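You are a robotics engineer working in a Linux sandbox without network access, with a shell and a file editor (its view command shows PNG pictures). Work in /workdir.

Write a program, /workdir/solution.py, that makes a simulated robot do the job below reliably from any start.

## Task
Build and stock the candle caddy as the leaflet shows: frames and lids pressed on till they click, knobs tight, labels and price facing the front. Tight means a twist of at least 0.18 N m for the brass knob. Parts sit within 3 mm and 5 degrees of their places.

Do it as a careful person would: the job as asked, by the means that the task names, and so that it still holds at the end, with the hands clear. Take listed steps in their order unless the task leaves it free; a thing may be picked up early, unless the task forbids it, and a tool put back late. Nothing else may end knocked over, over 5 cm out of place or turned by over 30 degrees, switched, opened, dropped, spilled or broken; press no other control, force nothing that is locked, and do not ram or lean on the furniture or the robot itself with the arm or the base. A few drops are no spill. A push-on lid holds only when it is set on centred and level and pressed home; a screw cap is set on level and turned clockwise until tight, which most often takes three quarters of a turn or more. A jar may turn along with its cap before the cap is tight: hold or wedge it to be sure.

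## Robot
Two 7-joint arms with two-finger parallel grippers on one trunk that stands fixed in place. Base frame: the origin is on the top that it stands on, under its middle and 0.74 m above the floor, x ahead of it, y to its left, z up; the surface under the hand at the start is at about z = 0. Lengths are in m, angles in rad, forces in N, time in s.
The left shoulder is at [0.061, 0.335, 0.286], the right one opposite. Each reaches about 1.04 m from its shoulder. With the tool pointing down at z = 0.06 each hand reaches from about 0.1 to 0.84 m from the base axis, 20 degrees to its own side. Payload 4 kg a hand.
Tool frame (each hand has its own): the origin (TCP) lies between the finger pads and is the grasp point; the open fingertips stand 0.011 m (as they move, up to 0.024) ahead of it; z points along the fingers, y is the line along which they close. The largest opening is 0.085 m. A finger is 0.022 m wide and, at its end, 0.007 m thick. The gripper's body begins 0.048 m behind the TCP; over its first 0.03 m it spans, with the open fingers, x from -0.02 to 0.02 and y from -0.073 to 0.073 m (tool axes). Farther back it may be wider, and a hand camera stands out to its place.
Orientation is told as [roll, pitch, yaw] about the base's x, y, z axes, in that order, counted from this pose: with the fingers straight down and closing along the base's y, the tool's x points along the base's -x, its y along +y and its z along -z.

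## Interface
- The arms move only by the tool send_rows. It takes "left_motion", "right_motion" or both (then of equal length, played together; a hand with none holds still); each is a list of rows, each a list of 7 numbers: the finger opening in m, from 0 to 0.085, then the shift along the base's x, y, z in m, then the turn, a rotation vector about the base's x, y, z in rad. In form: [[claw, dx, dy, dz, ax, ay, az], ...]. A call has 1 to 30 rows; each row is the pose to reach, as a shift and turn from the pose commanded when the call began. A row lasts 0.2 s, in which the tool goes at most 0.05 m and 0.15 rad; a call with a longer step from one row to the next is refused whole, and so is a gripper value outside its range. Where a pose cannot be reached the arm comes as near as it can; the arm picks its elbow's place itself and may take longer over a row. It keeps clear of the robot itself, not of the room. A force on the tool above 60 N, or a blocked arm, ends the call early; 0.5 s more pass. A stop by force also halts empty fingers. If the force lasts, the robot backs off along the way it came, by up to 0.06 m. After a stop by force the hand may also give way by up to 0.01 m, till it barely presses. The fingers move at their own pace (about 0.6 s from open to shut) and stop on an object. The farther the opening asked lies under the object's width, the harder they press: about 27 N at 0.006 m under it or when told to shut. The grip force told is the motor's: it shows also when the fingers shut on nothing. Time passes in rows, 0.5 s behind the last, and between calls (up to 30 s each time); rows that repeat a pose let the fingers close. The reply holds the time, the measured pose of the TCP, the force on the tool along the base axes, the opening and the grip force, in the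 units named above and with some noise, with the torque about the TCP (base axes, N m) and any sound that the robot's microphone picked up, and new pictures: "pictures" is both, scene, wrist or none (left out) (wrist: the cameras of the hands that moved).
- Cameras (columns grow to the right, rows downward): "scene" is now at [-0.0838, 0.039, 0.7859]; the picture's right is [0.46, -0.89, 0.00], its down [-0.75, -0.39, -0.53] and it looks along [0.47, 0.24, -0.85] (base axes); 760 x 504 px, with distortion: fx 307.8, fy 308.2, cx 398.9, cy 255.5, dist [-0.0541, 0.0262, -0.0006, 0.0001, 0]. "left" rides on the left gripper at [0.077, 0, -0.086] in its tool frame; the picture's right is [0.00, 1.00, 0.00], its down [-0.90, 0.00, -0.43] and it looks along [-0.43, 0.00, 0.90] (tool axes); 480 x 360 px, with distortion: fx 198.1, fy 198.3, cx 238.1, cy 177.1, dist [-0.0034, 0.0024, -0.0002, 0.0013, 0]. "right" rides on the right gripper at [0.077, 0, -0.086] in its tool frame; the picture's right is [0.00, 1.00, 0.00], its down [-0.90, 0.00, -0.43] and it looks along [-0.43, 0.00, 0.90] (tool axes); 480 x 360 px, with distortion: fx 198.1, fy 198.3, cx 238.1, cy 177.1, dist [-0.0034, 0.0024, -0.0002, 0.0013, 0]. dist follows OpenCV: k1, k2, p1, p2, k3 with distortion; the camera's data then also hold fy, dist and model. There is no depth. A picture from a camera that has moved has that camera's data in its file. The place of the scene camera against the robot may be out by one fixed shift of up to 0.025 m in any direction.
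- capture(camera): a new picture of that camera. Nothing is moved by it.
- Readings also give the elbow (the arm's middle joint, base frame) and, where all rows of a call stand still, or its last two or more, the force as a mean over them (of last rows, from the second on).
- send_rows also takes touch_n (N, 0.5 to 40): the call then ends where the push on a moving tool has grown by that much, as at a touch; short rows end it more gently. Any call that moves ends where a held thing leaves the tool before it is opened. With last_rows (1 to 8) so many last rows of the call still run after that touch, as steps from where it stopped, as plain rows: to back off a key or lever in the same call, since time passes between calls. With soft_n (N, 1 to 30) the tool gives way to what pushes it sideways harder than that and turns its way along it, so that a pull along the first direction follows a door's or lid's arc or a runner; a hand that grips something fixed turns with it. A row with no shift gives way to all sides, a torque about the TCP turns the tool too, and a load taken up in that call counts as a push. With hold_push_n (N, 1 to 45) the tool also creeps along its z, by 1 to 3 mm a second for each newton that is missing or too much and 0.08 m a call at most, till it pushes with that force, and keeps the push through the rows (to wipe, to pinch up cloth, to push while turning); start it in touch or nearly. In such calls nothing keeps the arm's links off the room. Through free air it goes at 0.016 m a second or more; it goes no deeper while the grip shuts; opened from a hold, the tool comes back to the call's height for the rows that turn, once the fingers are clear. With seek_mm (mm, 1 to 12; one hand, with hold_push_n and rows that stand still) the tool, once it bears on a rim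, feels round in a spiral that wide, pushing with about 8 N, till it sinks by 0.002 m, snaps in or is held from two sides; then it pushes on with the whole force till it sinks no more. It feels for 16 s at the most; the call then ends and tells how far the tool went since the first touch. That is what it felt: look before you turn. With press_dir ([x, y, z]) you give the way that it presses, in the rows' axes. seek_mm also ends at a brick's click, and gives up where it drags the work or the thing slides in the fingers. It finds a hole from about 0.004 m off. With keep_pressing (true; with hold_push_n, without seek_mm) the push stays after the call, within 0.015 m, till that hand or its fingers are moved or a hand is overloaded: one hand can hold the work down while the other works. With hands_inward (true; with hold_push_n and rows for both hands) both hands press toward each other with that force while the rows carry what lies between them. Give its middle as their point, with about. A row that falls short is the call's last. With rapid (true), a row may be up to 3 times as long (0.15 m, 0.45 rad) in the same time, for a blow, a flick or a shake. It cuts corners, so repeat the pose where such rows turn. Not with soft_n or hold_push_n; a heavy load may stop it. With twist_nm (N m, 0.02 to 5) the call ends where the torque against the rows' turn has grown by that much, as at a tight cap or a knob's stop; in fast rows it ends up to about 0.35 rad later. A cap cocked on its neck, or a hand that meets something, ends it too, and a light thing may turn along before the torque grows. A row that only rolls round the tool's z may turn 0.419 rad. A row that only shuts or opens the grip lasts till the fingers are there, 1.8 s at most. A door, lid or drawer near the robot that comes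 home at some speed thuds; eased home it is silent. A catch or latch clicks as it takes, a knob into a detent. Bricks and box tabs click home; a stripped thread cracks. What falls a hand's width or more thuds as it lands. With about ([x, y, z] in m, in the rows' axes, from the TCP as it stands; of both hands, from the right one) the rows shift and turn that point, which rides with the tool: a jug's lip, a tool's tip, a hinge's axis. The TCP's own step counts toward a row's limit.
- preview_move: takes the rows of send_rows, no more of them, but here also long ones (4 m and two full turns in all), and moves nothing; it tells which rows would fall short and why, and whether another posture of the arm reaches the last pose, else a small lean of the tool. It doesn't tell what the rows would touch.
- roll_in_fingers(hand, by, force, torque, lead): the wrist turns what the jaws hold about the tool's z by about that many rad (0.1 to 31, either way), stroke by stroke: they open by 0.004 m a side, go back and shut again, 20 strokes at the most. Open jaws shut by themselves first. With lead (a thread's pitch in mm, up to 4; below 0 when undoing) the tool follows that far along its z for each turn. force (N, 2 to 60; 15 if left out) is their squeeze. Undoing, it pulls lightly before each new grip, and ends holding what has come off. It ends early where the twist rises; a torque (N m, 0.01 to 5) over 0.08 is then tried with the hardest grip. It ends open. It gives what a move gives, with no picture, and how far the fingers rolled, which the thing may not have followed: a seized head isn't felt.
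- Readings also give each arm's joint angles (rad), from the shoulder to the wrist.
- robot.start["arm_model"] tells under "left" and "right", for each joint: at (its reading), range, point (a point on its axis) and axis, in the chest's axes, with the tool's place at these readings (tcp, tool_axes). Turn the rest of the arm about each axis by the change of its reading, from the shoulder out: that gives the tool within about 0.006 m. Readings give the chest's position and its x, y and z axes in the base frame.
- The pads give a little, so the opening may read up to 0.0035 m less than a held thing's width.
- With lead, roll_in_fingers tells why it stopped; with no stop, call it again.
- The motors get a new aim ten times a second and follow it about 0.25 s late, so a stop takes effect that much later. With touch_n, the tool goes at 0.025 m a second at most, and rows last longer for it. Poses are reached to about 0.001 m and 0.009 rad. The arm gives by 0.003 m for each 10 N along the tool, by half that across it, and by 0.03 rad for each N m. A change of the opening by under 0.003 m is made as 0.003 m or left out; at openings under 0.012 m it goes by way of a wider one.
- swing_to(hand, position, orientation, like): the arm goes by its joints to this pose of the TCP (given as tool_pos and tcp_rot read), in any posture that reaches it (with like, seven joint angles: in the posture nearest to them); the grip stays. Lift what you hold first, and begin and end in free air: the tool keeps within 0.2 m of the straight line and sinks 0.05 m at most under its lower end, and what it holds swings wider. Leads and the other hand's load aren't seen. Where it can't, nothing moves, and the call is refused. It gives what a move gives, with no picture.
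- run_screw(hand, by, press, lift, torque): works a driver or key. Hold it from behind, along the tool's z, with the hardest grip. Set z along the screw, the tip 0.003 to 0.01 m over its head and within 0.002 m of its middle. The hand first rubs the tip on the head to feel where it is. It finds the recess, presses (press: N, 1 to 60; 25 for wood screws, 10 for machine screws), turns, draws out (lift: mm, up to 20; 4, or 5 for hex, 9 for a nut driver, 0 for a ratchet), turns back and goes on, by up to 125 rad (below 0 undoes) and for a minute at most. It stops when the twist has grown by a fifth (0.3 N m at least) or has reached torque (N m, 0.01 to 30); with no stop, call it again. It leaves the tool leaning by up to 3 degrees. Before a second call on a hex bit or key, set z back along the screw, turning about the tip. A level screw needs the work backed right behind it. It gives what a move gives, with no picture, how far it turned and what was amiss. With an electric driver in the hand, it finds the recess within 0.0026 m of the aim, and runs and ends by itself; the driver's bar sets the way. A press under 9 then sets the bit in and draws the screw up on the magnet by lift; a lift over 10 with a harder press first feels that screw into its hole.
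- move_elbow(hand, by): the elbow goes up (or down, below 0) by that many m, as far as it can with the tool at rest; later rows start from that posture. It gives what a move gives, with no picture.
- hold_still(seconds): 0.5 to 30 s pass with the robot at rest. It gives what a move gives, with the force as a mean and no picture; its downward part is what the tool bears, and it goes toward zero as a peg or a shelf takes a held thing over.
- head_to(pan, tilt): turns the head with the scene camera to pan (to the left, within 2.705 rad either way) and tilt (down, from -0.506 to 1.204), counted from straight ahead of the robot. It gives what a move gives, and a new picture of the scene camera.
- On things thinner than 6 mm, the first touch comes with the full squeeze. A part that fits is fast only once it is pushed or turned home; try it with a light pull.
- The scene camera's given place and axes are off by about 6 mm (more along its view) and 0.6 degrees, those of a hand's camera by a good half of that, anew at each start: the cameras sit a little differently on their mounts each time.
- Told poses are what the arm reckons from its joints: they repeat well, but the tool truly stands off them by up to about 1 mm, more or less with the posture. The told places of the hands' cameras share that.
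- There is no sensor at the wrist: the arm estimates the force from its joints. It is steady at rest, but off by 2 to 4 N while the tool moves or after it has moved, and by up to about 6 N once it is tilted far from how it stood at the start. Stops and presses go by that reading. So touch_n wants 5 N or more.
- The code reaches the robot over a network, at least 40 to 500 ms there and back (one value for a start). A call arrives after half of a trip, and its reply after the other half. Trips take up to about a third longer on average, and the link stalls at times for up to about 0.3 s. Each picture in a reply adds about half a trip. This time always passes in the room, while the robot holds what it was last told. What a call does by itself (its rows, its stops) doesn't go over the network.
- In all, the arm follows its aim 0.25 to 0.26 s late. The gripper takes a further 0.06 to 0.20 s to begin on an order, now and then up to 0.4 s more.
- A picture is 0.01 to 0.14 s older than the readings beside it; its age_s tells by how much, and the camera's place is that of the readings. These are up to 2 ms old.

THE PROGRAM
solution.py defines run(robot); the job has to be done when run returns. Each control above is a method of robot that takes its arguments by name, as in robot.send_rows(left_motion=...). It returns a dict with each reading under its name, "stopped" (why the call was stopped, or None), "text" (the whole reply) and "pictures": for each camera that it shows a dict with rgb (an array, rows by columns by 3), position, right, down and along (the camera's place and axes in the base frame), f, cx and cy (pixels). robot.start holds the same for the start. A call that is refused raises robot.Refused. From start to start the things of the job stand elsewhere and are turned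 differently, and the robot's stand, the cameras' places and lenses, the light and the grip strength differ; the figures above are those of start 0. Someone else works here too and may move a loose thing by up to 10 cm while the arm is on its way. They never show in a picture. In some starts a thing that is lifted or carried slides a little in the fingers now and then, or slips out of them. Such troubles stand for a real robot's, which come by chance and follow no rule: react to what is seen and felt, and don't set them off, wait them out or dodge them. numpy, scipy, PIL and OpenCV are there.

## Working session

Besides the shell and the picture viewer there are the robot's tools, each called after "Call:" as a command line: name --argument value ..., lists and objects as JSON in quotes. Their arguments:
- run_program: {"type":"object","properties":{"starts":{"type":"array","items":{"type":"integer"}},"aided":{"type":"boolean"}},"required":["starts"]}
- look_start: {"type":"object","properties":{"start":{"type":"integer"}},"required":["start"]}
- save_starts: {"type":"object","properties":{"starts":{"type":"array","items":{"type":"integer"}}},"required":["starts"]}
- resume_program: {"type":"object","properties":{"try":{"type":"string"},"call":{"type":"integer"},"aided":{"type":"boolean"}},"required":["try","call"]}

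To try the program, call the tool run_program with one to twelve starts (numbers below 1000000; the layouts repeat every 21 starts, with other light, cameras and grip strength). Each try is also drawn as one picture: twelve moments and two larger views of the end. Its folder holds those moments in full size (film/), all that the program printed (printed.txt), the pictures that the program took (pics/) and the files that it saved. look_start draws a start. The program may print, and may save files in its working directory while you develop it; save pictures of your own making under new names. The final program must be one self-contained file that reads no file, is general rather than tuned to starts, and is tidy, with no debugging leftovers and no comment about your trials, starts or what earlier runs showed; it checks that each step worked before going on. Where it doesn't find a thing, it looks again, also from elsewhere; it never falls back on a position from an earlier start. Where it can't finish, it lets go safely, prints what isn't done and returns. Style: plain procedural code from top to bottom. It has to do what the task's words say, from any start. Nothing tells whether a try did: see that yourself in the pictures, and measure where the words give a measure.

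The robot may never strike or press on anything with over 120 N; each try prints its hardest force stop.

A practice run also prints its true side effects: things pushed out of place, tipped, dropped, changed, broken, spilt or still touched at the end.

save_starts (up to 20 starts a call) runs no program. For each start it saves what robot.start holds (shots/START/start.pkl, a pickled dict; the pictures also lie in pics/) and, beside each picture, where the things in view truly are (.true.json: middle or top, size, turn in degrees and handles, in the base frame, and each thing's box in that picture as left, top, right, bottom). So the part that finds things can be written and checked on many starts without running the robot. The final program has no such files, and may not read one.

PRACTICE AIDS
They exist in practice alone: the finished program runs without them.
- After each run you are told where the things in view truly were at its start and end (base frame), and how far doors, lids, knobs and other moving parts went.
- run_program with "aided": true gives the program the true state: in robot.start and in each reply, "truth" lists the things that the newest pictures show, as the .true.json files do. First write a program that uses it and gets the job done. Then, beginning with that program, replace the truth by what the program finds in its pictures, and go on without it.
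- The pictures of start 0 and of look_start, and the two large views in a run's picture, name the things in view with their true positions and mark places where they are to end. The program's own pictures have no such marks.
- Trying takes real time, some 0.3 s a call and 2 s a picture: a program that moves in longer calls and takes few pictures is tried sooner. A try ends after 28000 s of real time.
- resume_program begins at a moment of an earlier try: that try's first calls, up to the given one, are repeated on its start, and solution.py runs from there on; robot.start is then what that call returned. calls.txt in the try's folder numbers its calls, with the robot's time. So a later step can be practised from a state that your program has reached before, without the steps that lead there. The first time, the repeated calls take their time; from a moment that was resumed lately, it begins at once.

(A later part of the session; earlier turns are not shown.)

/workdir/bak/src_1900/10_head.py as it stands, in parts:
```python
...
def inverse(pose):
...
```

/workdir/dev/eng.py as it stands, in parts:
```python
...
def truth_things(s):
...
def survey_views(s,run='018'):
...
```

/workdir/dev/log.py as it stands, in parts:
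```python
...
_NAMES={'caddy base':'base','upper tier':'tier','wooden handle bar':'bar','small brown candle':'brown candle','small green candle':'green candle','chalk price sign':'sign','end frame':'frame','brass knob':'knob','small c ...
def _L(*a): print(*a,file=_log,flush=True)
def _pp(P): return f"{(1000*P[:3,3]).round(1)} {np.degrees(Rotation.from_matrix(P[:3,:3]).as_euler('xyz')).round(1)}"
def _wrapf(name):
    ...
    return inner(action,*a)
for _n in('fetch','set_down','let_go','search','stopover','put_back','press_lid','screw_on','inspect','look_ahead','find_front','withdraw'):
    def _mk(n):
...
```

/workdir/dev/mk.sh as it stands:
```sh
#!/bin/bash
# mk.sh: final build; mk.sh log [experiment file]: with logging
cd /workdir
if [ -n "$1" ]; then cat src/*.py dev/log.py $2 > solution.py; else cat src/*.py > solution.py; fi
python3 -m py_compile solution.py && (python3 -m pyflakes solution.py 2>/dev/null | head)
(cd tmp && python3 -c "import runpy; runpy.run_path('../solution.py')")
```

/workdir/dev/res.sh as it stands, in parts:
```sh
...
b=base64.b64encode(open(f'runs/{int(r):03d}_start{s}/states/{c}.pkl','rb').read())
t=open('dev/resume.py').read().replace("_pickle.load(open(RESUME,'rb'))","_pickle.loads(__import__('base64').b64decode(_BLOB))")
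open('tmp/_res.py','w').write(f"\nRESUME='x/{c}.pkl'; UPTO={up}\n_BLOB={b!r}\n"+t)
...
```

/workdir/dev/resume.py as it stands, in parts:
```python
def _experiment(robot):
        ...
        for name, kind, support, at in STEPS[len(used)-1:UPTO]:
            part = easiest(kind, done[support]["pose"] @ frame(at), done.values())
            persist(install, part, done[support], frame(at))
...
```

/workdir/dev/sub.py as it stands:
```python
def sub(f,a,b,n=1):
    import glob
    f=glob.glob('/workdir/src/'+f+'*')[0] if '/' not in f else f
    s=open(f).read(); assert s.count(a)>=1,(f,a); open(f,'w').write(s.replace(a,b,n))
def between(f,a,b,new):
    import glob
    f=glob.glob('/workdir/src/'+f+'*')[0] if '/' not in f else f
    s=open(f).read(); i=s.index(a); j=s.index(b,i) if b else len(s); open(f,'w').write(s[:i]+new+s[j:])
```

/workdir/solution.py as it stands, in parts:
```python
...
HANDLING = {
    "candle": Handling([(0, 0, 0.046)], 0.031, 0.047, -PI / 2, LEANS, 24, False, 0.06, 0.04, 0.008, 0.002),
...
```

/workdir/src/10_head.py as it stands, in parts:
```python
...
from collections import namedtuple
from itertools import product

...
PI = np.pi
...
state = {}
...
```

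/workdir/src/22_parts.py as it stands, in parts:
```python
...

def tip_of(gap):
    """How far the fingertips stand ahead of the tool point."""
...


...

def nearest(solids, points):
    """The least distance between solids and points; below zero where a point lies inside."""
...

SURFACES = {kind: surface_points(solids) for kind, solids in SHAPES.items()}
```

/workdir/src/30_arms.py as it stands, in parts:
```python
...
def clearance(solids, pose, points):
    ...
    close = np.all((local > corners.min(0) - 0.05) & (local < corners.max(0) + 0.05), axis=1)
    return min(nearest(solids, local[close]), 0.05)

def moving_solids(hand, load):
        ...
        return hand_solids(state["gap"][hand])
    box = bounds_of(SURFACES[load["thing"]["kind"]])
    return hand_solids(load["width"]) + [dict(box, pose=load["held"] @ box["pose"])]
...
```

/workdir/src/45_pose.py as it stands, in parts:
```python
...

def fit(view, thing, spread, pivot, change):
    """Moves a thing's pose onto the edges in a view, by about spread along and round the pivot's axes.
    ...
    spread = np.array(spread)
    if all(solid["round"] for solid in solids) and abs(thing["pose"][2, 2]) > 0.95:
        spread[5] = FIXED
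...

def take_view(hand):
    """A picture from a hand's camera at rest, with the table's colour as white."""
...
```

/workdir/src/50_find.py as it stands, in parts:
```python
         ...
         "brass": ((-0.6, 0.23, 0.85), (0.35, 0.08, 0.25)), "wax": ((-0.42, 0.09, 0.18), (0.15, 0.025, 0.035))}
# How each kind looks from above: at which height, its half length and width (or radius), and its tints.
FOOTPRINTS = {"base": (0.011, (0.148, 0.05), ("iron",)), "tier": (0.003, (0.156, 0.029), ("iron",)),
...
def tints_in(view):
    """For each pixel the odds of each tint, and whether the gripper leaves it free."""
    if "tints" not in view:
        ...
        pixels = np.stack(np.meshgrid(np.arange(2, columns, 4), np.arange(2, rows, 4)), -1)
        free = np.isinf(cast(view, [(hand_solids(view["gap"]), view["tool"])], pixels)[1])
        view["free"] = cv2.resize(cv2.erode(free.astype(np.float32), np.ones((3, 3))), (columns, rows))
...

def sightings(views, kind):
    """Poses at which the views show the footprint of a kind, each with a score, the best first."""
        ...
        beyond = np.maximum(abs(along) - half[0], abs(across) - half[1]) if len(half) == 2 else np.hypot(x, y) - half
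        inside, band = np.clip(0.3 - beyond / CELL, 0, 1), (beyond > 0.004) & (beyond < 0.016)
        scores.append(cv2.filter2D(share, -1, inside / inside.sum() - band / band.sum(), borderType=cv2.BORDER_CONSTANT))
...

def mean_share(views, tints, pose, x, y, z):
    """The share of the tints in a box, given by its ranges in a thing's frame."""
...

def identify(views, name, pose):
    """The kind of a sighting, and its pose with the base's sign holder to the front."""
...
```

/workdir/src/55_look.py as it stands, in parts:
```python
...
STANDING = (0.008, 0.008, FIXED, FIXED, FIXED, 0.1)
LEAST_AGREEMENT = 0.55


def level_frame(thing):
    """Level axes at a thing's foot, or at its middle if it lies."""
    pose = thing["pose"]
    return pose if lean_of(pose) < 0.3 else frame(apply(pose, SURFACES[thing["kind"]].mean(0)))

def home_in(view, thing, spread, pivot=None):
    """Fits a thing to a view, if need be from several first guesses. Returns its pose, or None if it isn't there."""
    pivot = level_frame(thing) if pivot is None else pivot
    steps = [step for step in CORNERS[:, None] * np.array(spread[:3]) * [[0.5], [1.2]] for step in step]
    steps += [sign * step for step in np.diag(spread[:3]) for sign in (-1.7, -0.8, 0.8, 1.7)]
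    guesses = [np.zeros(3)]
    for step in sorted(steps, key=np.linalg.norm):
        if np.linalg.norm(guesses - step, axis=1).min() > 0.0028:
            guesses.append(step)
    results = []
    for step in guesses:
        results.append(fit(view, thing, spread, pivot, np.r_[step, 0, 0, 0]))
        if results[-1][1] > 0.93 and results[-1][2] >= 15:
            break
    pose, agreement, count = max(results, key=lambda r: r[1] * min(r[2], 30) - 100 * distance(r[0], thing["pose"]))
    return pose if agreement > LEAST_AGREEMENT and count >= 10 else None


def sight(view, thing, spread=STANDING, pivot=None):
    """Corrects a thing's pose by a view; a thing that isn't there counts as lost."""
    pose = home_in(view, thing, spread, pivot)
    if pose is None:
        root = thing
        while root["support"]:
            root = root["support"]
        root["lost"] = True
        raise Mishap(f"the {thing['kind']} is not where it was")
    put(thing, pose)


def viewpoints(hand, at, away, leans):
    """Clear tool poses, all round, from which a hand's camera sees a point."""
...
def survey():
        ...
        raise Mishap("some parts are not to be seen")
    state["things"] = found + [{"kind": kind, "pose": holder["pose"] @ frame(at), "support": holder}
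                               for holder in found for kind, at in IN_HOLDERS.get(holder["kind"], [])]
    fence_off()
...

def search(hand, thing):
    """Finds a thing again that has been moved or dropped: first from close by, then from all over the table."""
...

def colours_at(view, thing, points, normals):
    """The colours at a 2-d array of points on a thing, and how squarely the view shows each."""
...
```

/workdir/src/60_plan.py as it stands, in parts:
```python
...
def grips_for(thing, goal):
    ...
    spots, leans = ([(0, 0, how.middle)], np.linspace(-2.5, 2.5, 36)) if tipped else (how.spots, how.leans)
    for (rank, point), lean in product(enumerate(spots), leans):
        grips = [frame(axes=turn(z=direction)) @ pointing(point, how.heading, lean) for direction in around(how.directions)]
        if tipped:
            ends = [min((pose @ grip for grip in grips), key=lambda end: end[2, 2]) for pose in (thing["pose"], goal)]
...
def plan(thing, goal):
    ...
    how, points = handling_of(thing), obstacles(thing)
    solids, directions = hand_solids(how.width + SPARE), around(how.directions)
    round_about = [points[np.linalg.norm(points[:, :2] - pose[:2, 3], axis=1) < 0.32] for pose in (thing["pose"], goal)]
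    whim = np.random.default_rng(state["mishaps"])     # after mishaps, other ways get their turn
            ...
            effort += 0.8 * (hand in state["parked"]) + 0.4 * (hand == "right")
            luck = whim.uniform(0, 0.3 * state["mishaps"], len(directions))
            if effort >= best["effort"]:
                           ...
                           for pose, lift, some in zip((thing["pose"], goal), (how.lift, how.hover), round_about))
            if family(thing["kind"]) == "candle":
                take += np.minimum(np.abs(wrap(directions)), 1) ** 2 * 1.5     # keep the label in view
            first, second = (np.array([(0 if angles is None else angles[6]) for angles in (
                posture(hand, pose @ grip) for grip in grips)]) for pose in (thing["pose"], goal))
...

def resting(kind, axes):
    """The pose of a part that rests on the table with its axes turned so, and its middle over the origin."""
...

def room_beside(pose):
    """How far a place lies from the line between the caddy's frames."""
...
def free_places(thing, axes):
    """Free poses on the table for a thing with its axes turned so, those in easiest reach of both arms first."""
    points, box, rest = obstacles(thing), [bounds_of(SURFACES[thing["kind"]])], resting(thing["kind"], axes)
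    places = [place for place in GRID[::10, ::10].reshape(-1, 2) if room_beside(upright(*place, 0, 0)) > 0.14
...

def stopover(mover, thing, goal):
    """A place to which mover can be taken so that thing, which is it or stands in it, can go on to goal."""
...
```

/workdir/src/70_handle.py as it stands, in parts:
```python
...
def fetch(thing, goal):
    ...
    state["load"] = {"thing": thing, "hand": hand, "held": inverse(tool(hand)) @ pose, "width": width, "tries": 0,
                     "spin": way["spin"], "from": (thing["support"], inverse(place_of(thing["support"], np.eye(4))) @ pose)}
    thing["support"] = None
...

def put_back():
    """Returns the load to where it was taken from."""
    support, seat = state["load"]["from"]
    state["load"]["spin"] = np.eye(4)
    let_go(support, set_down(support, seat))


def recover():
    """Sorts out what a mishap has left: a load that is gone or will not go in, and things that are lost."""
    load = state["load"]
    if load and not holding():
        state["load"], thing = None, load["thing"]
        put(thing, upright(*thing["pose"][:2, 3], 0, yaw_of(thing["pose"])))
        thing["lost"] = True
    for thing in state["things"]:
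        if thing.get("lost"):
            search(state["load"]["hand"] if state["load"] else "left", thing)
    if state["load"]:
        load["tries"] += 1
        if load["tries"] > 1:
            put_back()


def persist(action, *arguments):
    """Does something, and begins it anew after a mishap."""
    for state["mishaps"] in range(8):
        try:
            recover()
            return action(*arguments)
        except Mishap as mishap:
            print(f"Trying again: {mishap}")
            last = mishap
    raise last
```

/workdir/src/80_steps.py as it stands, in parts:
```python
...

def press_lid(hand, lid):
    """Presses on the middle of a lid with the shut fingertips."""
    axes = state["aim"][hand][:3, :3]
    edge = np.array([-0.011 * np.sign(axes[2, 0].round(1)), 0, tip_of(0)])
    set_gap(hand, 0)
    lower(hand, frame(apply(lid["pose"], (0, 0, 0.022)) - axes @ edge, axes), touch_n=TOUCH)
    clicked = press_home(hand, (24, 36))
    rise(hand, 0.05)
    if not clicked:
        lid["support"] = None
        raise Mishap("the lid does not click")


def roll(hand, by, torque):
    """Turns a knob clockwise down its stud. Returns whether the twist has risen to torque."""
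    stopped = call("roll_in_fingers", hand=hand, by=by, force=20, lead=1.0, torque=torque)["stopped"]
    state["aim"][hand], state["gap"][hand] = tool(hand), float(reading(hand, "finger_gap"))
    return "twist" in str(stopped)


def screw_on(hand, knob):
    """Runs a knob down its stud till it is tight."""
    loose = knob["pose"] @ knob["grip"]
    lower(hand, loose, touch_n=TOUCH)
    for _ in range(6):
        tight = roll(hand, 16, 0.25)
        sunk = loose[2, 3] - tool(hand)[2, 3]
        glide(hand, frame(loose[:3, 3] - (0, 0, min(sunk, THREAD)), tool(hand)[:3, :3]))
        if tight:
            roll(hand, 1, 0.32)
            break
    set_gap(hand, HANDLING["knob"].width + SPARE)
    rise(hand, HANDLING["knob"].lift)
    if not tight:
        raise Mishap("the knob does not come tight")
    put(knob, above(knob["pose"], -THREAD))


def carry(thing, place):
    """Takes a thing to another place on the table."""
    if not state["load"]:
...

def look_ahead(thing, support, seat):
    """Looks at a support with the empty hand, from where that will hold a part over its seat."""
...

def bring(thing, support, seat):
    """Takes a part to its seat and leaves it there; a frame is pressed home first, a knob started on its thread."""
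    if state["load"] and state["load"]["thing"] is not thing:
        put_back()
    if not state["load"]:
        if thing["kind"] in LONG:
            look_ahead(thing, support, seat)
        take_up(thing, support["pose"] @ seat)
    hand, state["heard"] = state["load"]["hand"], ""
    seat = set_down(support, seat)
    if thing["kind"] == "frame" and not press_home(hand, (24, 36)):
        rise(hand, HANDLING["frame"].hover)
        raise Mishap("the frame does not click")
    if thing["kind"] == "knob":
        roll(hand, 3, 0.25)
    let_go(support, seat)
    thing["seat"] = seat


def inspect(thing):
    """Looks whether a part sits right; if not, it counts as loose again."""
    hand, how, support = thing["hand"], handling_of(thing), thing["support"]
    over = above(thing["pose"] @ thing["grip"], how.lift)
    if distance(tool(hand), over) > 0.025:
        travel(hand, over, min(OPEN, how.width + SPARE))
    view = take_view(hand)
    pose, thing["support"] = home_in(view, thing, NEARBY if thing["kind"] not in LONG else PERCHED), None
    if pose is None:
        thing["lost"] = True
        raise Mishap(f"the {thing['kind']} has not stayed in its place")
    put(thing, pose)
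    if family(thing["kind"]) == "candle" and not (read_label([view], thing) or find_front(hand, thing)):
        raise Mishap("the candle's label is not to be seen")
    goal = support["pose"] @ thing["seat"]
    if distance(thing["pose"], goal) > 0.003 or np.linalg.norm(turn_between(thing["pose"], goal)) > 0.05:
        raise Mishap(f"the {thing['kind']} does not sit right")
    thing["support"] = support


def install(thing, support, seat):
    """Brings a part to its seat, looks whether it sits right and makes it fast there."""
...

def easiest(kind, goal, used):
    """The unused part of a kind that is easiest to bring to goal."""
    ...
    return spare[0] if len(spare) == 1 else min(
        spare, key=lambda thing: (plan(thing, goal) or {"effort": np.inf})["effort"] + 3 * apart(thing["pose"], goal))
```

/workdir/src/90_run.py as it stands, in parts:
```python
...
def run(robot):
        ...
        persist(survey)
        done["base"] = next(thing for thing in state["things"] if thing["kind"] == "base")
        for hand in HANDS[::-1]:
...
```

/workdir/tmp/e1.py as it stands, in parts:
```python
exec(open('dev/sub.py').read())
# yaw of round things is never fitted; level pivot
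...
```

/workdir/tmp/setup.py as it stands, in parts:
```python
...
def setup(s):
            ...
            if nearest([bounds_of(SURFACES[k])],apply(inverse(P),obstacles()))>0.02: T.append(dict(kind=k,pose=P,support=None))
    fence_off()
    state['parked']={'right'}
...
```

```bash
cd /workdir; cat > tmp/e2.py <<'E'
exec(open('dev/sub.py').read())
sub('60','''    for (rank, point), lean in product(enumerate(spots), leans):
        grips = [frame(axes=turn(z=direction)) @ pointing(point, how.heading, lean) for direction in around(how.directions)]
''','''    spins = [frame(axes=turn(z=direction)) for direction in around(max(how.directions, 2 * tipped))]
    for (rank, point), lean in product(enumerate(spots), leans):
        grips = [spin @ pointing(point, how.heading, lean) for spin in spins]
''')
sub('60','''    solids, directions = hand_solids(how.width + SPARE), around(how.directions)
''','''    solids = hand_solids(how.width + SPARE)
''')
sub('60','''state["mishaps"], len(directions))''','''state["mishaps"], len(grips))''')
sub('60','''            if family(thing["kind"]) == "candle":
                take += np.minimum(np.abs(wrap(directions)), 1) ** 2 * 1.5     # keep the label in view
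''','''            if thing.get("front"):
                take += np.minimum(np.abs(wrap(around(len(grips)))), 1) ** 2 * 1.5     # keep the label in view
''')
between('80','def press_lid(','def look_ahead(','''def press_lid(hand, lid):
    """Presses on the middle of a lid with the shut fingertips."""
    axes = state["aim"][hand][:3, :3]
    edge = np.array([-0.011 * np.sign(axes[2, 0].round(1)), 0, tip_of(0)])
    set_gap(hand, 0)
    lower(hand, frame(apply(lid["pose"], (0, 0, 0.022)) - axes @ edge, axes), touch_n=TOUCH)
    lid["fast"] = lid["placed"] = press_home(hand, (24, 36))
    rise(hand, 0.05)
    if not lid["fast"]:
        raise Mishap("the lid does not click")


def face_front(lid):
    """Looks whether a candle has turned while its lid went on, and turns it back by the lid."""
    hand, candle, how = lid["hand"], lid["support"], HANDLING["lid"]
    for _ in range(3):
        if not find_front(hand, candle):
            raise Mishap("the candle's label is not to be seen")
        off = turn_between(candle["pose"], candle["support"]["pose"] @ candle["seat"])[2]
        if abs(off) < 0.035:
            return
        grasp = lid["pose"] @ lid["grip"]
        travel(hand, above(grasp, how.lift), how.width + SPARE)
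        lower(hand, grasp, touch_n=TOUCH)
        set_gap(hand, 0)
        aim, middle = state["aim"][hand], frame(lid["pose"][:3, 3])
        glide(hand, middle @ frame(axes=turn(z=off)) @ inverse(middle) @ aim)
        put(candle, candle["pose"] @ frame(axes=turn(z=off)))
        set_gap(hand, how.width + SPARE)
        rise(hand, how.lift)
    raise Mishap("the candle's label does not face the front")


def roll(hand, knob, by, torque):
    """Turns a knob on its stud, clockwise by above zero. Returns whether the twist has risen to torque."""
    reply = call("roll_in_fingers", hand=hand, by=by, force=20, lead=np.sign(by) * 1.0, torque=torque)
    state["aim"][hand], state["gap"][hand] = tool(hand), float(reading(hand, "finger_gap"))
    knob["turned"] += np.sign(by) * abs(reply["fingers rolled"])
    return "twist" in str(reply["stopped"])


def screw_on(hand, knob):
    """Runs a knob down its stud till it is tight; one that jams on the way is undone again."""
    loose = knob["pose"] @ knob["grip"]
    lower(hand, loose, touch_n=TOUCH)
    for _ in range(6):
        tight = roll(hand, knob, 16, 0.25)
        sunk = loose[2, 3] - tool(hand)[2, 3]
        glide(hand, frame(loose[:3, 3] - (0, 0, min(sunk, THREAD)), tool(hand)[:3, :3]))
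        if tight:
            break
    knob["fast"] = knob["placed"] = tight and knob["turned"] > 22 and roll(hand, knob, 2, 0.32)
    if knob["fast"]:
        put(knob, above(knob["pose"], -THREAD))
    elif tight:
        roll(hand, knob, -min(31, knob["turned"] + 3), 0.32)
    set_gap(hand, HANDLING["knob"].width + SPARE)
    rise(hand, HANDLING["knob"].lift)
    if not knob["fast"]:
        raise Mishap("the knob does not come tight")


def carry(thing, seat, support=None):
    """Takes a thing to another place on the table, or into a holder."""
    if not state["load"]:
        fetch(thing, place_of(support, seat))
    let_go(support, set_down(support, seat))


def stand_up(thing, support, seat):
    """Turns a part that has fallen over a quarter turn towards upright, or else on the table so that it can be."""
    if "holder" in thing:
        holder, place = thing["holder"]
        goals = [(place, holder), (place @ frame(axes=turn(z=PI)), holder), (seat, support)]
    else:
        axes = np.eye(3) if lean_of(thing["pose"]) < 2.3 else turn(y=PI / 2)
        goals = [(place, None) for place in islice(free_places(thing, axes), 24)]
    efforts = [effort_of(thing, place_of(holder, place)) for place, holder in goals]
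    if min(efforts, default=np.inf) < np.inf:
        carry(thing, *goals[np.argmin(efforts)])
    else:
        carry(thing, stopover(thing, thing, [place_of(holder, place) for place, holder in goals[:8]]))
    search(thing["hand"], thing)


def take_up(thing, support, seat):
    """Gets a part into a hand that can set it in its seat, if need be by way of other places on the table."""
    for _ in range(4):
        if lean_of(thing["pose"]) > 0.3:
            stand_up(thing, support, seat)
    if lean_of(thing["pose"]) > 0.3:
        raise Mishap(f"the {thing['kind']} does not stay upright")
    if (thing["kind"] == "sign" or family(thing["kind"]) == "candle") and not thing.get("front"):
        thing["front"] = find_front("left", thing)
    goal = support["pose"] @ seat
    if plan(thing, goal) is None:
        mover = thing["support"] if thing["support"] and thing["support"]["kind"] == "stand" else thing
        if mover is not thing:
            mover.setdefault("home", mover["pose"])
        carry(mover, stopover(mover, thing, [goal]))
    fetch(thing, goal)


def make_room():
    """Takes the bar aside if it lies so close that no hand would fit between it and the upper tier."""
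    bar = next(thing for thing in state["things"] if thing["kind"] == "bar")
    if room_beside(bar["pose"]) < 0.108 or state["load"]:
        seat = next(frame(at) for _, kind, _, at in STEPS if kind == "bar")
        carry(bar, stopover(bar, bar, [state["base"]["pose"] @ seat]))


''')
between('80','def bring(','def easiest(','''def bring(thing, support, seat):
    """Takes a part to its seat and leaves it there; a frame is pressed home first, a knob started on its thread."""
    if state["load"] and state["load"]["thing"] is not thing:
        put_back()
    if not state["load"]:
        if thing["kind"] in LONG:
            look_ahead(thing, support, seat)
        take_up(thing, support, seat)
    hand, state["heard"] = state["load"]["hand"], ""
    seat = set_down(support, seat)
    if thing["kind"] == "frame" and not press_home(hand, (24, 36)):
        rise(hand, HANDLING["frame"].hover)
        raise Mishap("the frame does not click")
    if thing["kind"] == "knob":
        thing["turned"] = 0
        roll(hand, thing, 3, 0.25)
    thing.update(seat=seat, placed=True, fast=thing["kind"] in ("frame", "lid") and "snap" in state["heard"])
    let_go(support, seat)


def inspect(thing):
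    """Looks whether a part sits right; if not, it counts as loose again."""
    hand, how, goal = thing["hand"], handling_of(thing), thing["support"]["pose"] @ thing["seat"]
    over = above(thing["pose"] @ thing["grip"], how.lift)
    if distance(tool(hand), over) > 0.025:
        travel(hand, over, min(OPEN, how.width + SPARE))
    view = take_view(hand)
    pose, thing["placed"] = home_in(view, thing, PERCHED if thing["kind"] in LONG else NEARBY), False
    if pose is None:
        thing["lost"] = True
        raise Mishap(f"the {thing['kind']} has not stayed in its place")
    put(thing, pose)
    if family(thing["kind"]) == "candle" and not (read_label([view], thing) or find_front(hand, thing)):
        raise Mishap("the candle's label is not to be seen")
    pose = thing["pose"]
    if apart(pose, goal) > 0.0028 or distance(pose, goal) > 0.005 or np.linalg.norm(turn_between(pose, goal)) > 0.05:
        raise Mishap(f"the {thing['kind']} does not sit right")
    put(thing, upright(*pose[:2, 3], goal[2, 3], yaw_of(pose)))
    thing["placed"] = True


def install(thing, support, seat):
    """Brings a part to its seat, looks whether it sits right and makes it fast there."""
    if not thing.get("placed"):
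        bring(thing, support, seat)
    if not thing["fast"]:
        inspect(thing)
        if thing["kind"] == "lid":
            press_lid(thing["hand"], thing)
        if thing["kind"] == "knob":
            screw_on(thing["hand"], thing)
    if thing["kind"] == "lid":
        face_front(thing)


''')
sub('80','''(plan(thing, goal) or {"effort": np.inf})["effort"] + 3''','''effort_of(thing, goal) + 3''')
between('60','def stopover(',None,'''def stopover(mover, thing, goals):
    """A place to which mover can be taken so that thing, which is it or stands in it, can go on to one of the goals."""
    start, best = mover["pose"], (np.inf, None)
    for count, place in enumerate(free_places(mover, start[:3, :3])):
        effort = effort_of(mover, place)
        if effort < best[0]:
            put(mover, place)
            effort += min(effort_of(thing, goal) for goal in goals)
            put(mover, start)
            best = min(best, (effort, place), key=lambda choice: choice[0])
        if count >= (16 if best[1] is not None else 80):
            break
    if best[1] is None:
        raise Mishap(f"no hand can bring the {thing['kind']} to its place")
    return best[1]

''')
sub('60','''def resting(''','''def effort_of(thing, goal):
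    way = plan(thing, goal)
    return way["effort"] if way else np.inf


def resting(''')
sub('10','from itertools import product','from itertools import islice, product')
sub('90','''        done["base"] = next(''','''        done["base"] = state["base"] = next(''')
sub('90','''            part = easiest(''','''            if kind == "tier":
                persist(make_room)
            part = easiest(''')
sub('dev/resume.py','''            part = easiest(''','''            if kind == "tier": persist(make_room)
            part = easiest(''')
E
python3 tmp/e2.py; dev/mk.sh log
```

```text
(no output)
```

```bash
cd /workdir; cat > tmp/e3.py <<'E'
exec(open('dev/sub.py').read())
between('22','def nearest(','SURFACES =','''def gaps_to(solids, points):
    """How far each point lies from the nearest of some solids; below zero inside one."""
    gaps = np.full(len(points), np.inf)
    for solid in solids:
        local = np.abs(apply(inverse(solid["pose"]), points))
        if solid["round"]:
            beyond = np.column_stack([np.hypot(local[:, 0], local[:, 1]), local[:, 2]]) - solid["half"][1:]
        else:
            beyond = local - solid["half"]
        gaps = np.minimum(gaps, np.linalg.norm(np.maximum(beyond, 0), axis=1) + np.minimum(beyond.max(1), 0))
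    return gaps


''')
s=open('src/22_parts.py').read()
open('src/22_parts.py','w').write(s.rstrip()+'''
BOUNDS = {kind: bounds_of(points) for kind, points in SURFACES.items()}


def middle_of(kind, pose):
    return frame((pose @ BOUNDS[kind]["pose"])[:3, 3])


def resting(kind, axes):
    """The pose of a part that rests on the table with its axes turned so, and its middle over the origin."""
    points = SURFACES[kind] @ axes.T
    return frame((*-(points.min(0) + points.max(0))[:2] / 2, -points[:, 2].min()), axes)
''')
between('60','def resting(','def room_beside','')
sub('60','''obstacles(thing), [bounds_of(SURFACES[thing["kind"]])], resting''','''obstacles(thing), [BOUNDS[thing["kind"]]], resting''')
sub('30','''    return min(nearest(solids, local[close]), 0.05)''','''    return gaps_to(solids, local[close]).min(initial=0.05)''')
sub('30','''    box = bounds_of(SURFACES[load["thing"]["kind"]])''','''    box = BOUNDS[load["thing"]["kind"]]''')

# fitting to several views
between('45','def fit(','def take_view','''def fit(views, thing, spread, pivot, change):
    """Moves a thing's pose onto the edges in views, by about spread along and round the pivot's axes.

    Begins at a guessed change. Returns the pose, the share of the expected edges that are there, and their number."""
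    rest, solids = inverse(pivot) @ thing["pose"], solids_of(thing)
    spread, scenes = np.array(spread), [surroundings(view, thing) for view in views]
    if all(solid["round"] for solid in solids) and abs(thing["pose"][2, 2]) > 0.95:
        spread[5] = FIXED
    for reach in (5, 3, 2):
        expected = [expected_edges(view, solids, pivot @ nudge(change) @ rest, scene) for view, scene in zip(views, scenes)]
        edges = [(view, find_edges(view, some, reach)) for view, some in zip(views, expected) if some]
        found = np.concatenate([np.zeros(0, bool)] + [some["found"] for _, some in edges])
        if found.sum() < 8:
            return thing["pose"], 0.0, 0

        def misfits(c):
            return np.concatenate([misses(view, some, pivot @ nudge(c) @ rest, SWELL) for view, some in edges])[found]

        change = solve(misfits, change, spread, reach / 6)
    count = (np.abs(misfits(change)) < 0.8).sum()
    return pivot @ nudge(change) @ rest, count / len(found), count


''')
between('50','# How each kind looks from above','CELL =','''# How each kind looks from above: at which height it shows its outline, in which tints, and its least score.
LOOKS = {"base": (0.0109, ("iron",), 0.55), "tier": (0.002, ("iron",), 0.55), "bar": (0.012, ("brown",), 0.45),
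         "rack": (0.026, ("oak",), 0.45), "stand": (0.015, ("oak",), 0.45), "lid": (0.015, ("oak",), 0.6),
         "knob": (0.014, ("brass",), 0.4), "candle": (0.045, ("brown", "green", "wax"), 0.45),
         "frame": (0.006, ("iron",), 0.3), "sign": (0.002, ("iron", "oak"), 0.3)}
''')
sub('50','''    """For each pixel the odds of each tint, and whether the gripper leaves it free."""''','''    """For each pixel the odds of each tint, and whether the gripper and the things known in the view leave it free."""''')
sub('50','''[(hand_solids(view["gap"]), view["tool"])], pixels)[1])''','''[(hand_solids(view["gap"]), view["tool"])] + view.get("known", []), pixels)[1])''')
between('50','def sightings(','def mean_share','''def sightings(views, kind, axes=np.eye(3)):
    """Poses at which the views show the outline of a kind with its axes turned so, each with a score, the best first."""
    height, tints, _ = LOOKS[family(kind)]
    rest, radius = resting(kind, axes), np.linalg.norm(np.abs(axes[:2]) @ BOUNDS[kind]["half"])
    height = height if axes[2, 2] > 0.5 else middle_of(kind, rest)[2, 3]
    share, weights = share_at(views, tints, np.dstack([GRID, np.full(GRID.shape[:2], height)]))
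    size = int((radius + 0.02) / CELL)
    x, y = np.meshgrid(*[CELL * np.arange(-size, size + 1)] * 2)
    beyond = gaps_to(SHAPES[kind], apply(inverse(rest), np.dstack([x, y, 0 * x + height])).reshape(-1, 3))
    inside, band = np.clip(0.3 - beyond / CELL, 0, 0.5), (beyond > 0.004) & (beyond < 0.016)
    pattern = (inside / inside.sum() - band / band.sum()).reshape(x.shape)
    yaws = [0.0] if is_round(kind) and abs(axes[2, 2]) > 0.5 else around(int(2 * PI * radius / 0.008))
    scores = [cv2.filter2D(share, -1, cv2.warpAffine(
        pattern, cv2.getRotationMatrix2D((size, size), -np.degrees(yaw), 1), x.shape), borderType=cv2.BORDER_CONSTANT)
        for yaw in yaws]
    score, turned = np.max(scores, 0) * (weights > 0.02), np.argmax(scores, 0)
    peaks = np.argwhere((score > 0.15) & (score == cv2.dilate(score, np.ones((9, 9)))))
    found = [(score[i, j], upright(*GRID[i, j], 0, yaws[turned[i, j]]) @ rest) for i, j in peaks]
    return sorted(found, key=lambda sighting: -sighting[0])


''')
between('50','def identify(',None,'''def colour_fits(views, kind, pose):
    """Whether a candle at a pose has the colour of a kind."""
    green, brown = (mean_share(views, (tint,), pose, (-0.018, 0.018), (-0.018, 0.018), (0.005, 0.05))
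                    for tint in ("green", "brown"))
    return family(kind) != "candle" or (green > 0.6 * brown) == (kind == "green candle")


def holder_in_front(views, pose):
    """The base's pose, turned so that its sign holder is where the views show it."""
    plate = pose @ frame((0, 0, 0))
    return max((plate @ frame((0, shift, 0), turn(z=flip)) for flip in (0, PI) for shift in (-0.004, 0, 0.004)),
               key=lambda p: mean_share(views, ("iron",), p, (-0.025, 0.025), (-0.062, -0.056), (0.01, 0.016))
               - mean_share(views, ("iron",), p, (-0.025, 0.025), (0.056, 0.062), (0.01, 0.016)) - apart(p, pose))


def taken(pose, things):
    """Whether one of the things stands at a place."""
    return any(gaps_to([BOUNDS[thing["kind"]]], apply(inverse(thing["pose"]), [(*pose[:2, 3], 0.01)])) < 0.008
               for thing in things)


def spot(views, kind, known):
    """The upright sightings of a kind that none of the known things explains, the best first."""
    poses = [pose for score, pose in sightings(views, kind)
             if score > LOOKS[family(kind)][2] and not taken(pose, known) and colour_fits(views, kind, pose)]
    return [holder_in_front(views, pose) for pose in poses] if kind == "base" else poses

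''')
sub('50','''    plate = pose @ frame((0, 0, 0))
    return max((plate @''','''    return max((pose @''')
sub('22','''def tip_of(''','''def is_round(kind):
    return all(solid["round"] for solid in SHAPES[kind])


def tip_of(''')
sub('45','''    if all(solid["round"] for solid in solids) and''','''    if is_round(thing["kind"]) and''')
between('55','def level_frame(','def viewpoints(','''def home_in(view, thing, spread, pivot=None):
    """Fits a thing to a view, if need be from several first guesses. Returns its pose, or None if it isn't there."""
    if pivot is None:
        pivot = thing["pose"] if lean_of(thing["pose"]) < 0.3 else middle_of(thing["kind"], thing["pose"])
    steps = [step for step in CORNERS[:, None] * np.array(spread[:3]) * [[0.5], [1.2]] for step in step]
    steps += [sign * step for step in np.diag(spread[:3]) for sign in (-1.7, -0.8, 0.8, 1.7)]
    guesses = [np.zeros(3)]
    for step in sorted(steps, key=np.linalg.norm):
        if np.linalg.norm(guesses - step, axis=1).min() > 0.0028:
            guesses.append(step)
    results = []
    for step in guesses:
        results.append(fit([view], thing, spread, pivot, np.r_[step, 0, 0, 0]))
        if results[-1][1] > 0.93 and results[-1][2] >= 15:
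            break
    pose, agreement, count = max(results, key=lambda r: r[1] * min(r[2], 30) - 100 * distance(r[0], thing["pose"]))
    return pose if agreement > LEAST_AGREEMENT and count >= 10 else None


def sight(view, thing, spread=STANDING, pivot=None):
    """Corrects a thing's pose by a view. If it isn't there, it counts as lost, or what it stands in does."""
    pose = home_in(view, thing, spread, pivot)
    if pose is None:
        thing["lost"] = not thing.get("placed")
        next(other for other in state["things"] if rests_on(thing, other) and not other["support"])["lost"] = True
        raise Mishap(f"the {thing['kind']} is not where it was")
    put(thing, pose)


''')
sub('55','''"pose": holder["pose"] @ frame(at), "support": holder}
''','''"pose": holder["pose"] @ frame(at), "support": holder,
                                "holder": (holder, frame(at))}
''')
between('55','def search(','def colours_at(','''def views_round(hand, at, away, leans):
    """Takes views of a point from three sides, and yields all views so far after each."""
    views, first = [], heading_of(tool(hand))
    for side in (0, 2.1, -2.1):
        poses = viewpoints(hand, at, away, leans)
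        poses = [pose for pose in poses if all(abs(wrap(heading_of(pose) - heading_of(view["tool"]))) > 0.6 for view in views)]
        if poses:
            travel(hand, min(poses, key=lambda pose: abs(wrap(heading_of(pose) - first - side))))
            views.append(take_view(hand))
            yield views


def examine(hand, thing, guesses):
    """Looks closely at the first of some guesses how a thing rests. Returns the pose that the views bear out, if any."""
    kind, results = thing["kind"], []
    place = middle_of(kind, guesses[0])
    views = max(views_round(hand, place[:3, 3], 0.22, (0.3, 0)), key=len, default=[])
    for guess in (guess for guess in guesses if apart(middle_of(kind, guess), place) < 0.03):
        middle, was = middle_of(kind, guess), thing["pose"]
        for yaw in around(1 if abs(guess[2, 2]) > 0.95 else 12 if is_round(kind) else 2):
            thing["pose"] = middle @ frame(axes=turn(z=yaw)) @ inverse(middle) @ guess
            results += [fit(views, thing, (0.008, 0.008, FIXED, FIXED, FIXED, 0.2), middle, np.r_[step, 0, 0, 0, 0])
                        for step in 0.004 * np.array([(0, 0), (1, 0), (-1, 0), (0, 1), (0, -1)])]
        thing["pose"] = was
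    pose, agreement, count = max(results, key=lambda result: result[1] ** 2 * result[2] ** 0.5)
    return pose if agreement > 0.7 and count >= 25 else None


def search(hand, thing):
    """Finds a thing again that has been moved or dropped: first from close by, then from all over the table."""
    kind, was, tried = thing["kind"], thing["pose"], []
    known = [other for other in state["things"] if not rests_on(other, thing)]
    for views in chain(views_round(hand, (*middle_of(kind, was)[:2, 3], 0), 0.42, (0, -0.3)), overviews(hand)):
        pose = home_in(views[-1], thing, STANDING)
        if family(kind) not in FALLS:
            places = [place @ frame(axes=turn(z=flip)) for place in spot(views, kind, known)[:1]
                      for flip in around(1 if kind == "base" else 2)]
            if pose is None:
                pose = min(places, key=lambda place: np.linalg.norm(turn_between(place, was)), default=None)
        else:
            for view in views:
                view.setdefault("known", [(SHAPES[other["kind"]], other["pose"]) for other in known])
            seen = [sighting for axes in FALLS[family(kind)] for sighting in sightings(views, kind, axes)[:3]]
            guesses = [pose] * (pose is not None) + [guess for score, guess in sorted(seen, key=lambda s: -s[0])
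                                                     if score > 0.25 and colour_fits(views, kind, guess)]
            pose = None
            for first, guess in enumerate(guesses):
                if pose is None and all(apart(middle_of(kind, guess), other) > 0.02 for other in tried):
                    tried.append(middle_of(kind, guess))
                    pose = examine(hand, thing, guesses[first:])
        if pose is not None:
            put(thing, pose)
            thing.update(lost=False, front=False, support=thing["support"] if distance(pose, was) < 0.005 else None)
            return
    raise Mishap(f"the {kind} is nowhere to be seen")


''')
sub('55','''LEAST_AGREEMENT = 0.55
''','''LEAST_AGREEMENT = 0.55
# The ways in which a dropped part may come to rest on the table.
UPRIGHT, ON_SIDE, ON_HEAD = np.eye(3), turn(y=PI / 2), turn(y=PI)
FALLS = {"candle": (UPRIGHT, ON_SIDE), "lid": (UPRIGHT, ON_SIDE, ON_HEAD), "knob": (UPRIGHT, ON_SIDE, ON_HEAD),
         "frame": (ON_SIDE,), "sign": (turn(x=PI / 2), turn(x=-PI / 2)), "bar": (UPRIGHT, turn(x=PI / 2))}
''')
sub('80','''np.eye(3) if lean_of(thing["pose"]) < 2.3 else turn(y=PI / 2)''','''UPRIGHT if lean_of(thing["pose"]) < 2.3 else ON_SIDE''')
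sub('10','import islice, product','import chain, islice, product')
between('70','def put_back(','def persist(','''def put_back():
    """Returns the load to where it was taken from; by feel, if it sits too askew to be measured."""
    load = state["load"]
    hand, (support, seat), load["spin"] = load["hand"], load["from"], np.eye(4)
    if load["tries"] < 3 and holding():
        set_down(support, seat)
    else:
        grasp = place_of(support, seat) @ load["grip"]
        load.update(tries=3, width=float(reading(hand, "finger_gap")), held=above(inverse(load["grip"]), 0.04))
        travel(hand, above(grasp, handling_of(load["thing"]).lift + 0.02))
        settle(hand, state["aim"][hand], 0.0006)
        glide(hand, above(grasp, -0.003), 0.003, touch_n=TOUCH)
        load["thing"]["lost"] = True
    let_go(support, seat)


def recover():
    """Sorts out what a mishap has left: a load that is gone or will not go in, and things that are lost."""
    load = state["load"]
    if load and reading(load["hand"], "finger_gap") < 0.003:
        state["load"], thing, (support, seat) = None, load["thing"], load["from"]
        fell_back = apart(thing["pose"], place_of(support, seat)) < 0.02
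        put(thing, place_of(support, seat) if fell_back else upright(*thing["pose"][:2, 3], 0, yaw_of(thing["pose"])))
        thing.update(lost=True, support=support if fell_back else None)
        rise(load["hand"], 0.05)
    elif load:
        load["tries"] += 1
        if load["tries"] > 1 or not holding():
            put_back()
    for thing in state["things"]:
        if thing.get("lost"):
            search(state["load"]["hand"] if state["load"] else "left", thing)


''')
sub('70','''"spin": way["spin"], "from": (thing''','''"spin": way["spin"], "grip": inverse(pose) @ tool(hand),
                     "from": (thing''')
sub('70','in range(8):','in range(12):')
s=open('dev/log.py').read()
s=s.replace("for _n in('fetch',","""@_wrapf('examine')
def _ex(inner,hand,thing,guesses):
    _S['fits']=[]; _L(' - examine',thing['kind'],len(guesses),_pp(guesses[0])); t=_time.time(); P=inner(hand,thing,guesses)
    _S.setdefault('hi',[]).append(dict(call=_S['calls'],index=[t is thing for t in state['things']].index(True),guesses=guesses,result=P,full=_pickle.loads(_pickle.dumps(state['things']))))
    best={}
    for r in _S['fits']:
        k=(round(lean_of(r[0])/PI*2),round(r[0][2,1]) if thing['kind']=='sign' else 0)
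        if k not in best or r[1]**2*r[2]**.5>best[k][1]**2*best[k][2]**.5: best[k]=r
    _L(f"    examined@{_S['calls']}",' | '.join(f"{k} q{r[1]:.2f} n{r[2]}" for k,r in best.items()),'->',None if P is None else _pp(P),f'{_time.time()-t:.0f}s')
    if P is not None:
        m=middle_of(thing['kind'],P); T=[t for t in _S['truth'] if _NAMES.get(t['name'])==thing['kind']]
        if T: t=min(T,key=lambda t:np.linalg.norm(m[:3,3]-t['centre'])); _L('    TRUE middle err',(1000*(m[:3,3]-t['centre'])).round(1),'tilt',t['tilt'],'yaw',t['yaw'])
    return P
for _n in('stand_up','face_front','fetch',""")
open('dev/log.py','w').write(s)
E
python3 tmp/e3.py; dev/mk.sh log; grep -n "nearest(" src/* tmp/setup.py tmp/plan_test.py dev/*.py | head
cat > tmp/surv.py <<'E'
exec(open('dev/eng.py').read())
import time
runs=[('018',s) for s in range(10)]
for run,s in runs:
    t0=time.time(); V=[whiten(dict(v,rgb=v['raw'])) for v in survey_views(s,run)]; T=truth_things(s); found=[]; o=[]
    for kind,count in ON_TABLE.items():
        P=spot(V,kind,found); S=[(sc,p) for sc,p in sightings(V,kind) if not taken(p,found) and colour_fits(V,kind,p)]
        found+=[dict(kind=kind,pose=p,support=None) for p in P[:count]]
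        err=[min([apart(p,t['pose']) for t in T if t['kind']==kind],default=0) for p in P[:count]]
        if kind=='lid': err=[e for e in err if e<0.04]
        o.append(f"{kind[:2]}{len(P)}/{count} {S[min(count,len(S))-1][0]:.2f}>{S[count][0] if len(S)>count else 0:.2f} e{1000*max(err,default=0):.0f}")
        if kind=='base': o.append(f"y{np.degrees(wrap(yaw_of(P[0])-yaw_of([t for t in T if t['kind']=='base'][0]['pose']))):.0f}")
    print(s,*o,f'{time.time()-t0:.0f}s',flush=True)
E
python3 tmp/surv.py
```

```text
tmp/setup.py:15:            if nearest([bounds_of(SURFACES[k])],apply(inverse(P),obstacles()))>0.02: T.append(dict(kind=k,pose=P,support=None))
0 ba1/1 0.84>0.48 e10 y-1 ti1/1 0.79>0.24 e6 ba1/1 0.80>0.00 e4 ra1/1 0.72>0.18 e6 li5/5 0.76>0.49 e8 st1/1 0.63>0.00 e8 kn2/2 0.74>0.00 e8 gr2/2 0.58>0.41 e9 br3/3 0.65>0.30 e9 5s
1 ba1/1 0.81>0.47 e10 y2 ti1/1 0.81>0.23 e11 ba1/1 0.85>0.00 e9 ra2/1 0.68>0.50 e11 li5/5 0.72>0.48 e12 st1/1 0.60>0.00 e10 kn2/2 0.73>0.00 e11 gr2/2 0.60>0.32 e6 br3/3 0.71>0.33 e9 5s
2 ba1/1 0.82>0.50 e3 y2 ti1/1 0.80>0.22 e4 ba1/1 0.75>0.00 e5 ra1/1 0.72>0.18 e6 li5/5 0.80>0.45 e5 st1/1 0.57>0.00 e4 kn2/2 0.76>0.00 e2 gr2/2 0.57>0.34 e3 br3/3 0.57>0.35 e4 5s
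3 ba1/1 0.85>0.49 e6 y1 ti1/1 0.82>0.24 e1 ba1/1 0.85>0.00 e2 ra1/1 0.72>0.18 e1 li5/5 0.78>0.50 e3 st1/1 0.64>0.00 e4 kn2/2 0.75>0.00 e3 gr2/2 0.57>0.43 e5 br3/3 0.70>0.31 e4 5s
4 ba1/1 0.83>0.48 e2 y0 ti1/1 0.81>0.20 e6 ba1/1 0.78>0.00 e2 ra1/1 0.71>0.19 e5 li5/5 0.78>0.44 e6 st1/1 0.57>0.00 e4 kn2/2 0.74>0.00 e2 gr2/2 0.56>0.34 e9 br3/3 0.69>0.32 e7 5s
5 ba1/1 0.83>0.47 e11 y-1 ti1/1 0.77>0.25 e5 ba1/1 0.74>0.00 e6 ra1/1 0.71>0.17 e4 li5/5 0.76>0.50 e9 st1/1 0.64>0.00 e8 kn2/2 0.68>0.00 e10 gr3/2 0.55>0.47 e8 br3/3 0.60>0.26 e8 4s
6 ba1/1 0.83>0.44 e4 y-1 ti1/1 0.76>0.26 e2 ba1/1 0.81>0.00 e1 ra1/1 0.71>0.17 e3 li5/5 0.73>0.44 e8 st1/1 0.54>0.00 e4 kn2/2 0.61>0.00 e4 gr0/2 0.44>0.39 e0 br3/3 0.63>0.35 e7 4s
7 ba1/1 0.80>0.48 e4 y-0 ti1/1 0.80>0.27 e7 ba1/1 0.80>0.00 e6 ra1/1 0.65>0.18 e7 li5/5 0.73>0.46 e8 st1/1 0.55>0.00 e7 kn2/2 0.71>0.00 e6 gr2/2 0.60>0.32 e8 br3/3 0.63>0.31 e8 5s
8 ba1/1 0.64>0.42 e3 y1 ti1/1 0.70>0.19 e1 ba1/1 0.83>0.00 e1 ra1/1 0.70>0.17 e3 li5/5 0.76>0.52 e4 st1/1 0.65>0.00 e2 kn2/2 0.77>0.00 e3 gr2/2 0.59>0.40 e4 br3/3 0.60>0.38 e3 5s
9 ba1/1 0.83>0.45 e4 y1 ti1/1 0.77>0.25 e4 ba1/1 0.81>0.00 e1 ra1/1 0.68>0.18 e6 li5/5 0.77>0.55 e9 st1/1 0.71>0.20 e7 kn2/2 0.76>0.00 e5 gr1/2 0.38>0.34 e5 br2/3 0.38>0.32 e4 4s
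```

```bash
cd /workdir; python3 - <<'E'
exec(open('dev/sub.py').read())
sub('50','np.clip(0.3 - beyond / CELL, 0, 0.5)','np.clip(0.3 - beyond / CELL, 0, 1)')
sub('tmp/setup.py',"nearest([bounds_of(SURFACES[k])],apply(inverse(P),obstacles()))>0.02","gaps_to([BOUNDS[k]],apply(inverse(P),obstacles())).min()>0.02")
sub('tmp/setup.py',"    fence_off()","    fence_off(); state['base']=[t for t in T if t['kind']=='base'][0]")
E
cat > tmp/surv2.py <<'E'
exec(open('dev/eng.py').read())
for s in range(10):
    V=[whiten(dict(v,rgb=v['raw'])) for v in survey_views(s,'018')]; T=truth_things(s); found=[]
    for kind,count in ON_TABLE.items():
        if 'candle' not in kind: found+=[dict(kind=kind,pose=p,support=None) for p in spot(V,kind,found)[:count]]
    o=[]
    for sc,p in [x for x in sightings(V,'green candle') if not taken(x[1],found)][:8]:
        t=min(T,key=lambda t:apart(p,t['pose'])); g,b=(mean_share(V,(c,),p,(-0.018,0.018),(-0.018,0.018),(0.005,0.05)) for c in('green','brown'))
        o.append(f"{sc:.2f} {t['kind'][:2] if apart(p,t['pose'])<0.02 else p[:2,3].round(2)} {g/b:.1f} |")
    print(s,*o)
E
python3 tmp/surv2.py
```

```text
0 0.75 br 0.0 | 0.75 br 0.0 | 0.67 br 0.0 | 0.62 gr 13.9 | 0.60 gr 13.5 | 0.41 [0.02 0.03] 35.7 | 0.31 [0.69 0.01] 0.1 | 0.24 [ 0.13 -0.38] 1.4 |
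1 0.77 br 0.0 | 0.76 br 0.0 | 0.72 br 0.0 | 0.63 gr 8.3 | 0.62 gr 10.6 | 0.35 [0.17 0.21] 0.0 | 0.34 [0.16 0.17] 0.0 | 0.33 [0.02 0.02] 40.3 |
2 0.72 br 0.0 | 0.67 gr 16.5 | 0.61 br 0.0 | 0.59 br 0.1 | 0.59 gr 16.8 | 0.36 [0.69 0.02] 0.1 | 0.34 [0.03 0.03] 43.1 | 0.25 [ 0.63 -0.17] 1.6 |
3 0.77 br 0.0 | 0.75 br 0.0 | 0.72 br 0.0 | 0.59 gr 10.6 | 0.59 gr 8.5 | 0.43 [0.02 0.02] 34.3 | 0.31 [0.69 0.01] 0.1 | 0.30 [0.72 0.73] 1.0 |
4 0.79 br 0.0 | 0.72 br 0.0 | 0.70 br 0.0 | 0.60 gr 13.0 | 0.58 gr 20.8 | 0.33 [0.02 0.02] 37.5 | 0.33 [0.68 0.02] 0.1 | 0.28 [ 0.12 -0.37] 2.7 |
5 0.69 br 0.0 | 0.63 br 0.0 | 0.61 br 0.0 | 0.61 gr 6.3 | 0.57 gr 15.0 | 0.48 [0.02 0.03] 38.1 | 0.27 [ 0.61 -0.18] 1.8 | 0.26 [0.68 0.01] 0.1 |
6 0.83 br 0.0 | 0.67 br 0.0 | 0.65 br 0.0 | 0.45 gr 8.9 | 0.45 [0.02 0.02] 36.4 | 0.40 gr 31.5 | 0.36 [ 0.68 -0.  ] 0.0 | 0.29 [0.72 0.73] 1.0 |
7 0.76 br 0.0 | 0.70 br 0.0 | 0.64 br 0.0 | 0.63 gr 11.7 | 0.61 gr 14.7 | 0.32 [0.02 0.02] 35.7 | 0.31 [0.68 0.02] 0.1 | 0.27 [ 0.13 -0.37] 2.0 |
8 0.74 br 0.0 | 0.68 br 0.0 | 0.62 br 0.0 | 0.62 gr 7.8 | 0.61 gr 3.0 | 0.40 [0.02 0.02] 28.2 | 0.38 [ 0.67 -0.16] 0.1 | 0.35 [0.72 0.73] 0.2 |
9 0.75 br 0.0 | 0.56 gr 6.9 | 0.46 br 0.0 | 0.40 gr 10.5 | 0.39 br 0.0 | 0.35 [0.02 0.02] 37.0 | 0.33 [0.68 0.  ] 0.0 | 0.33 [0.72 0.73] 0.8 |
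```

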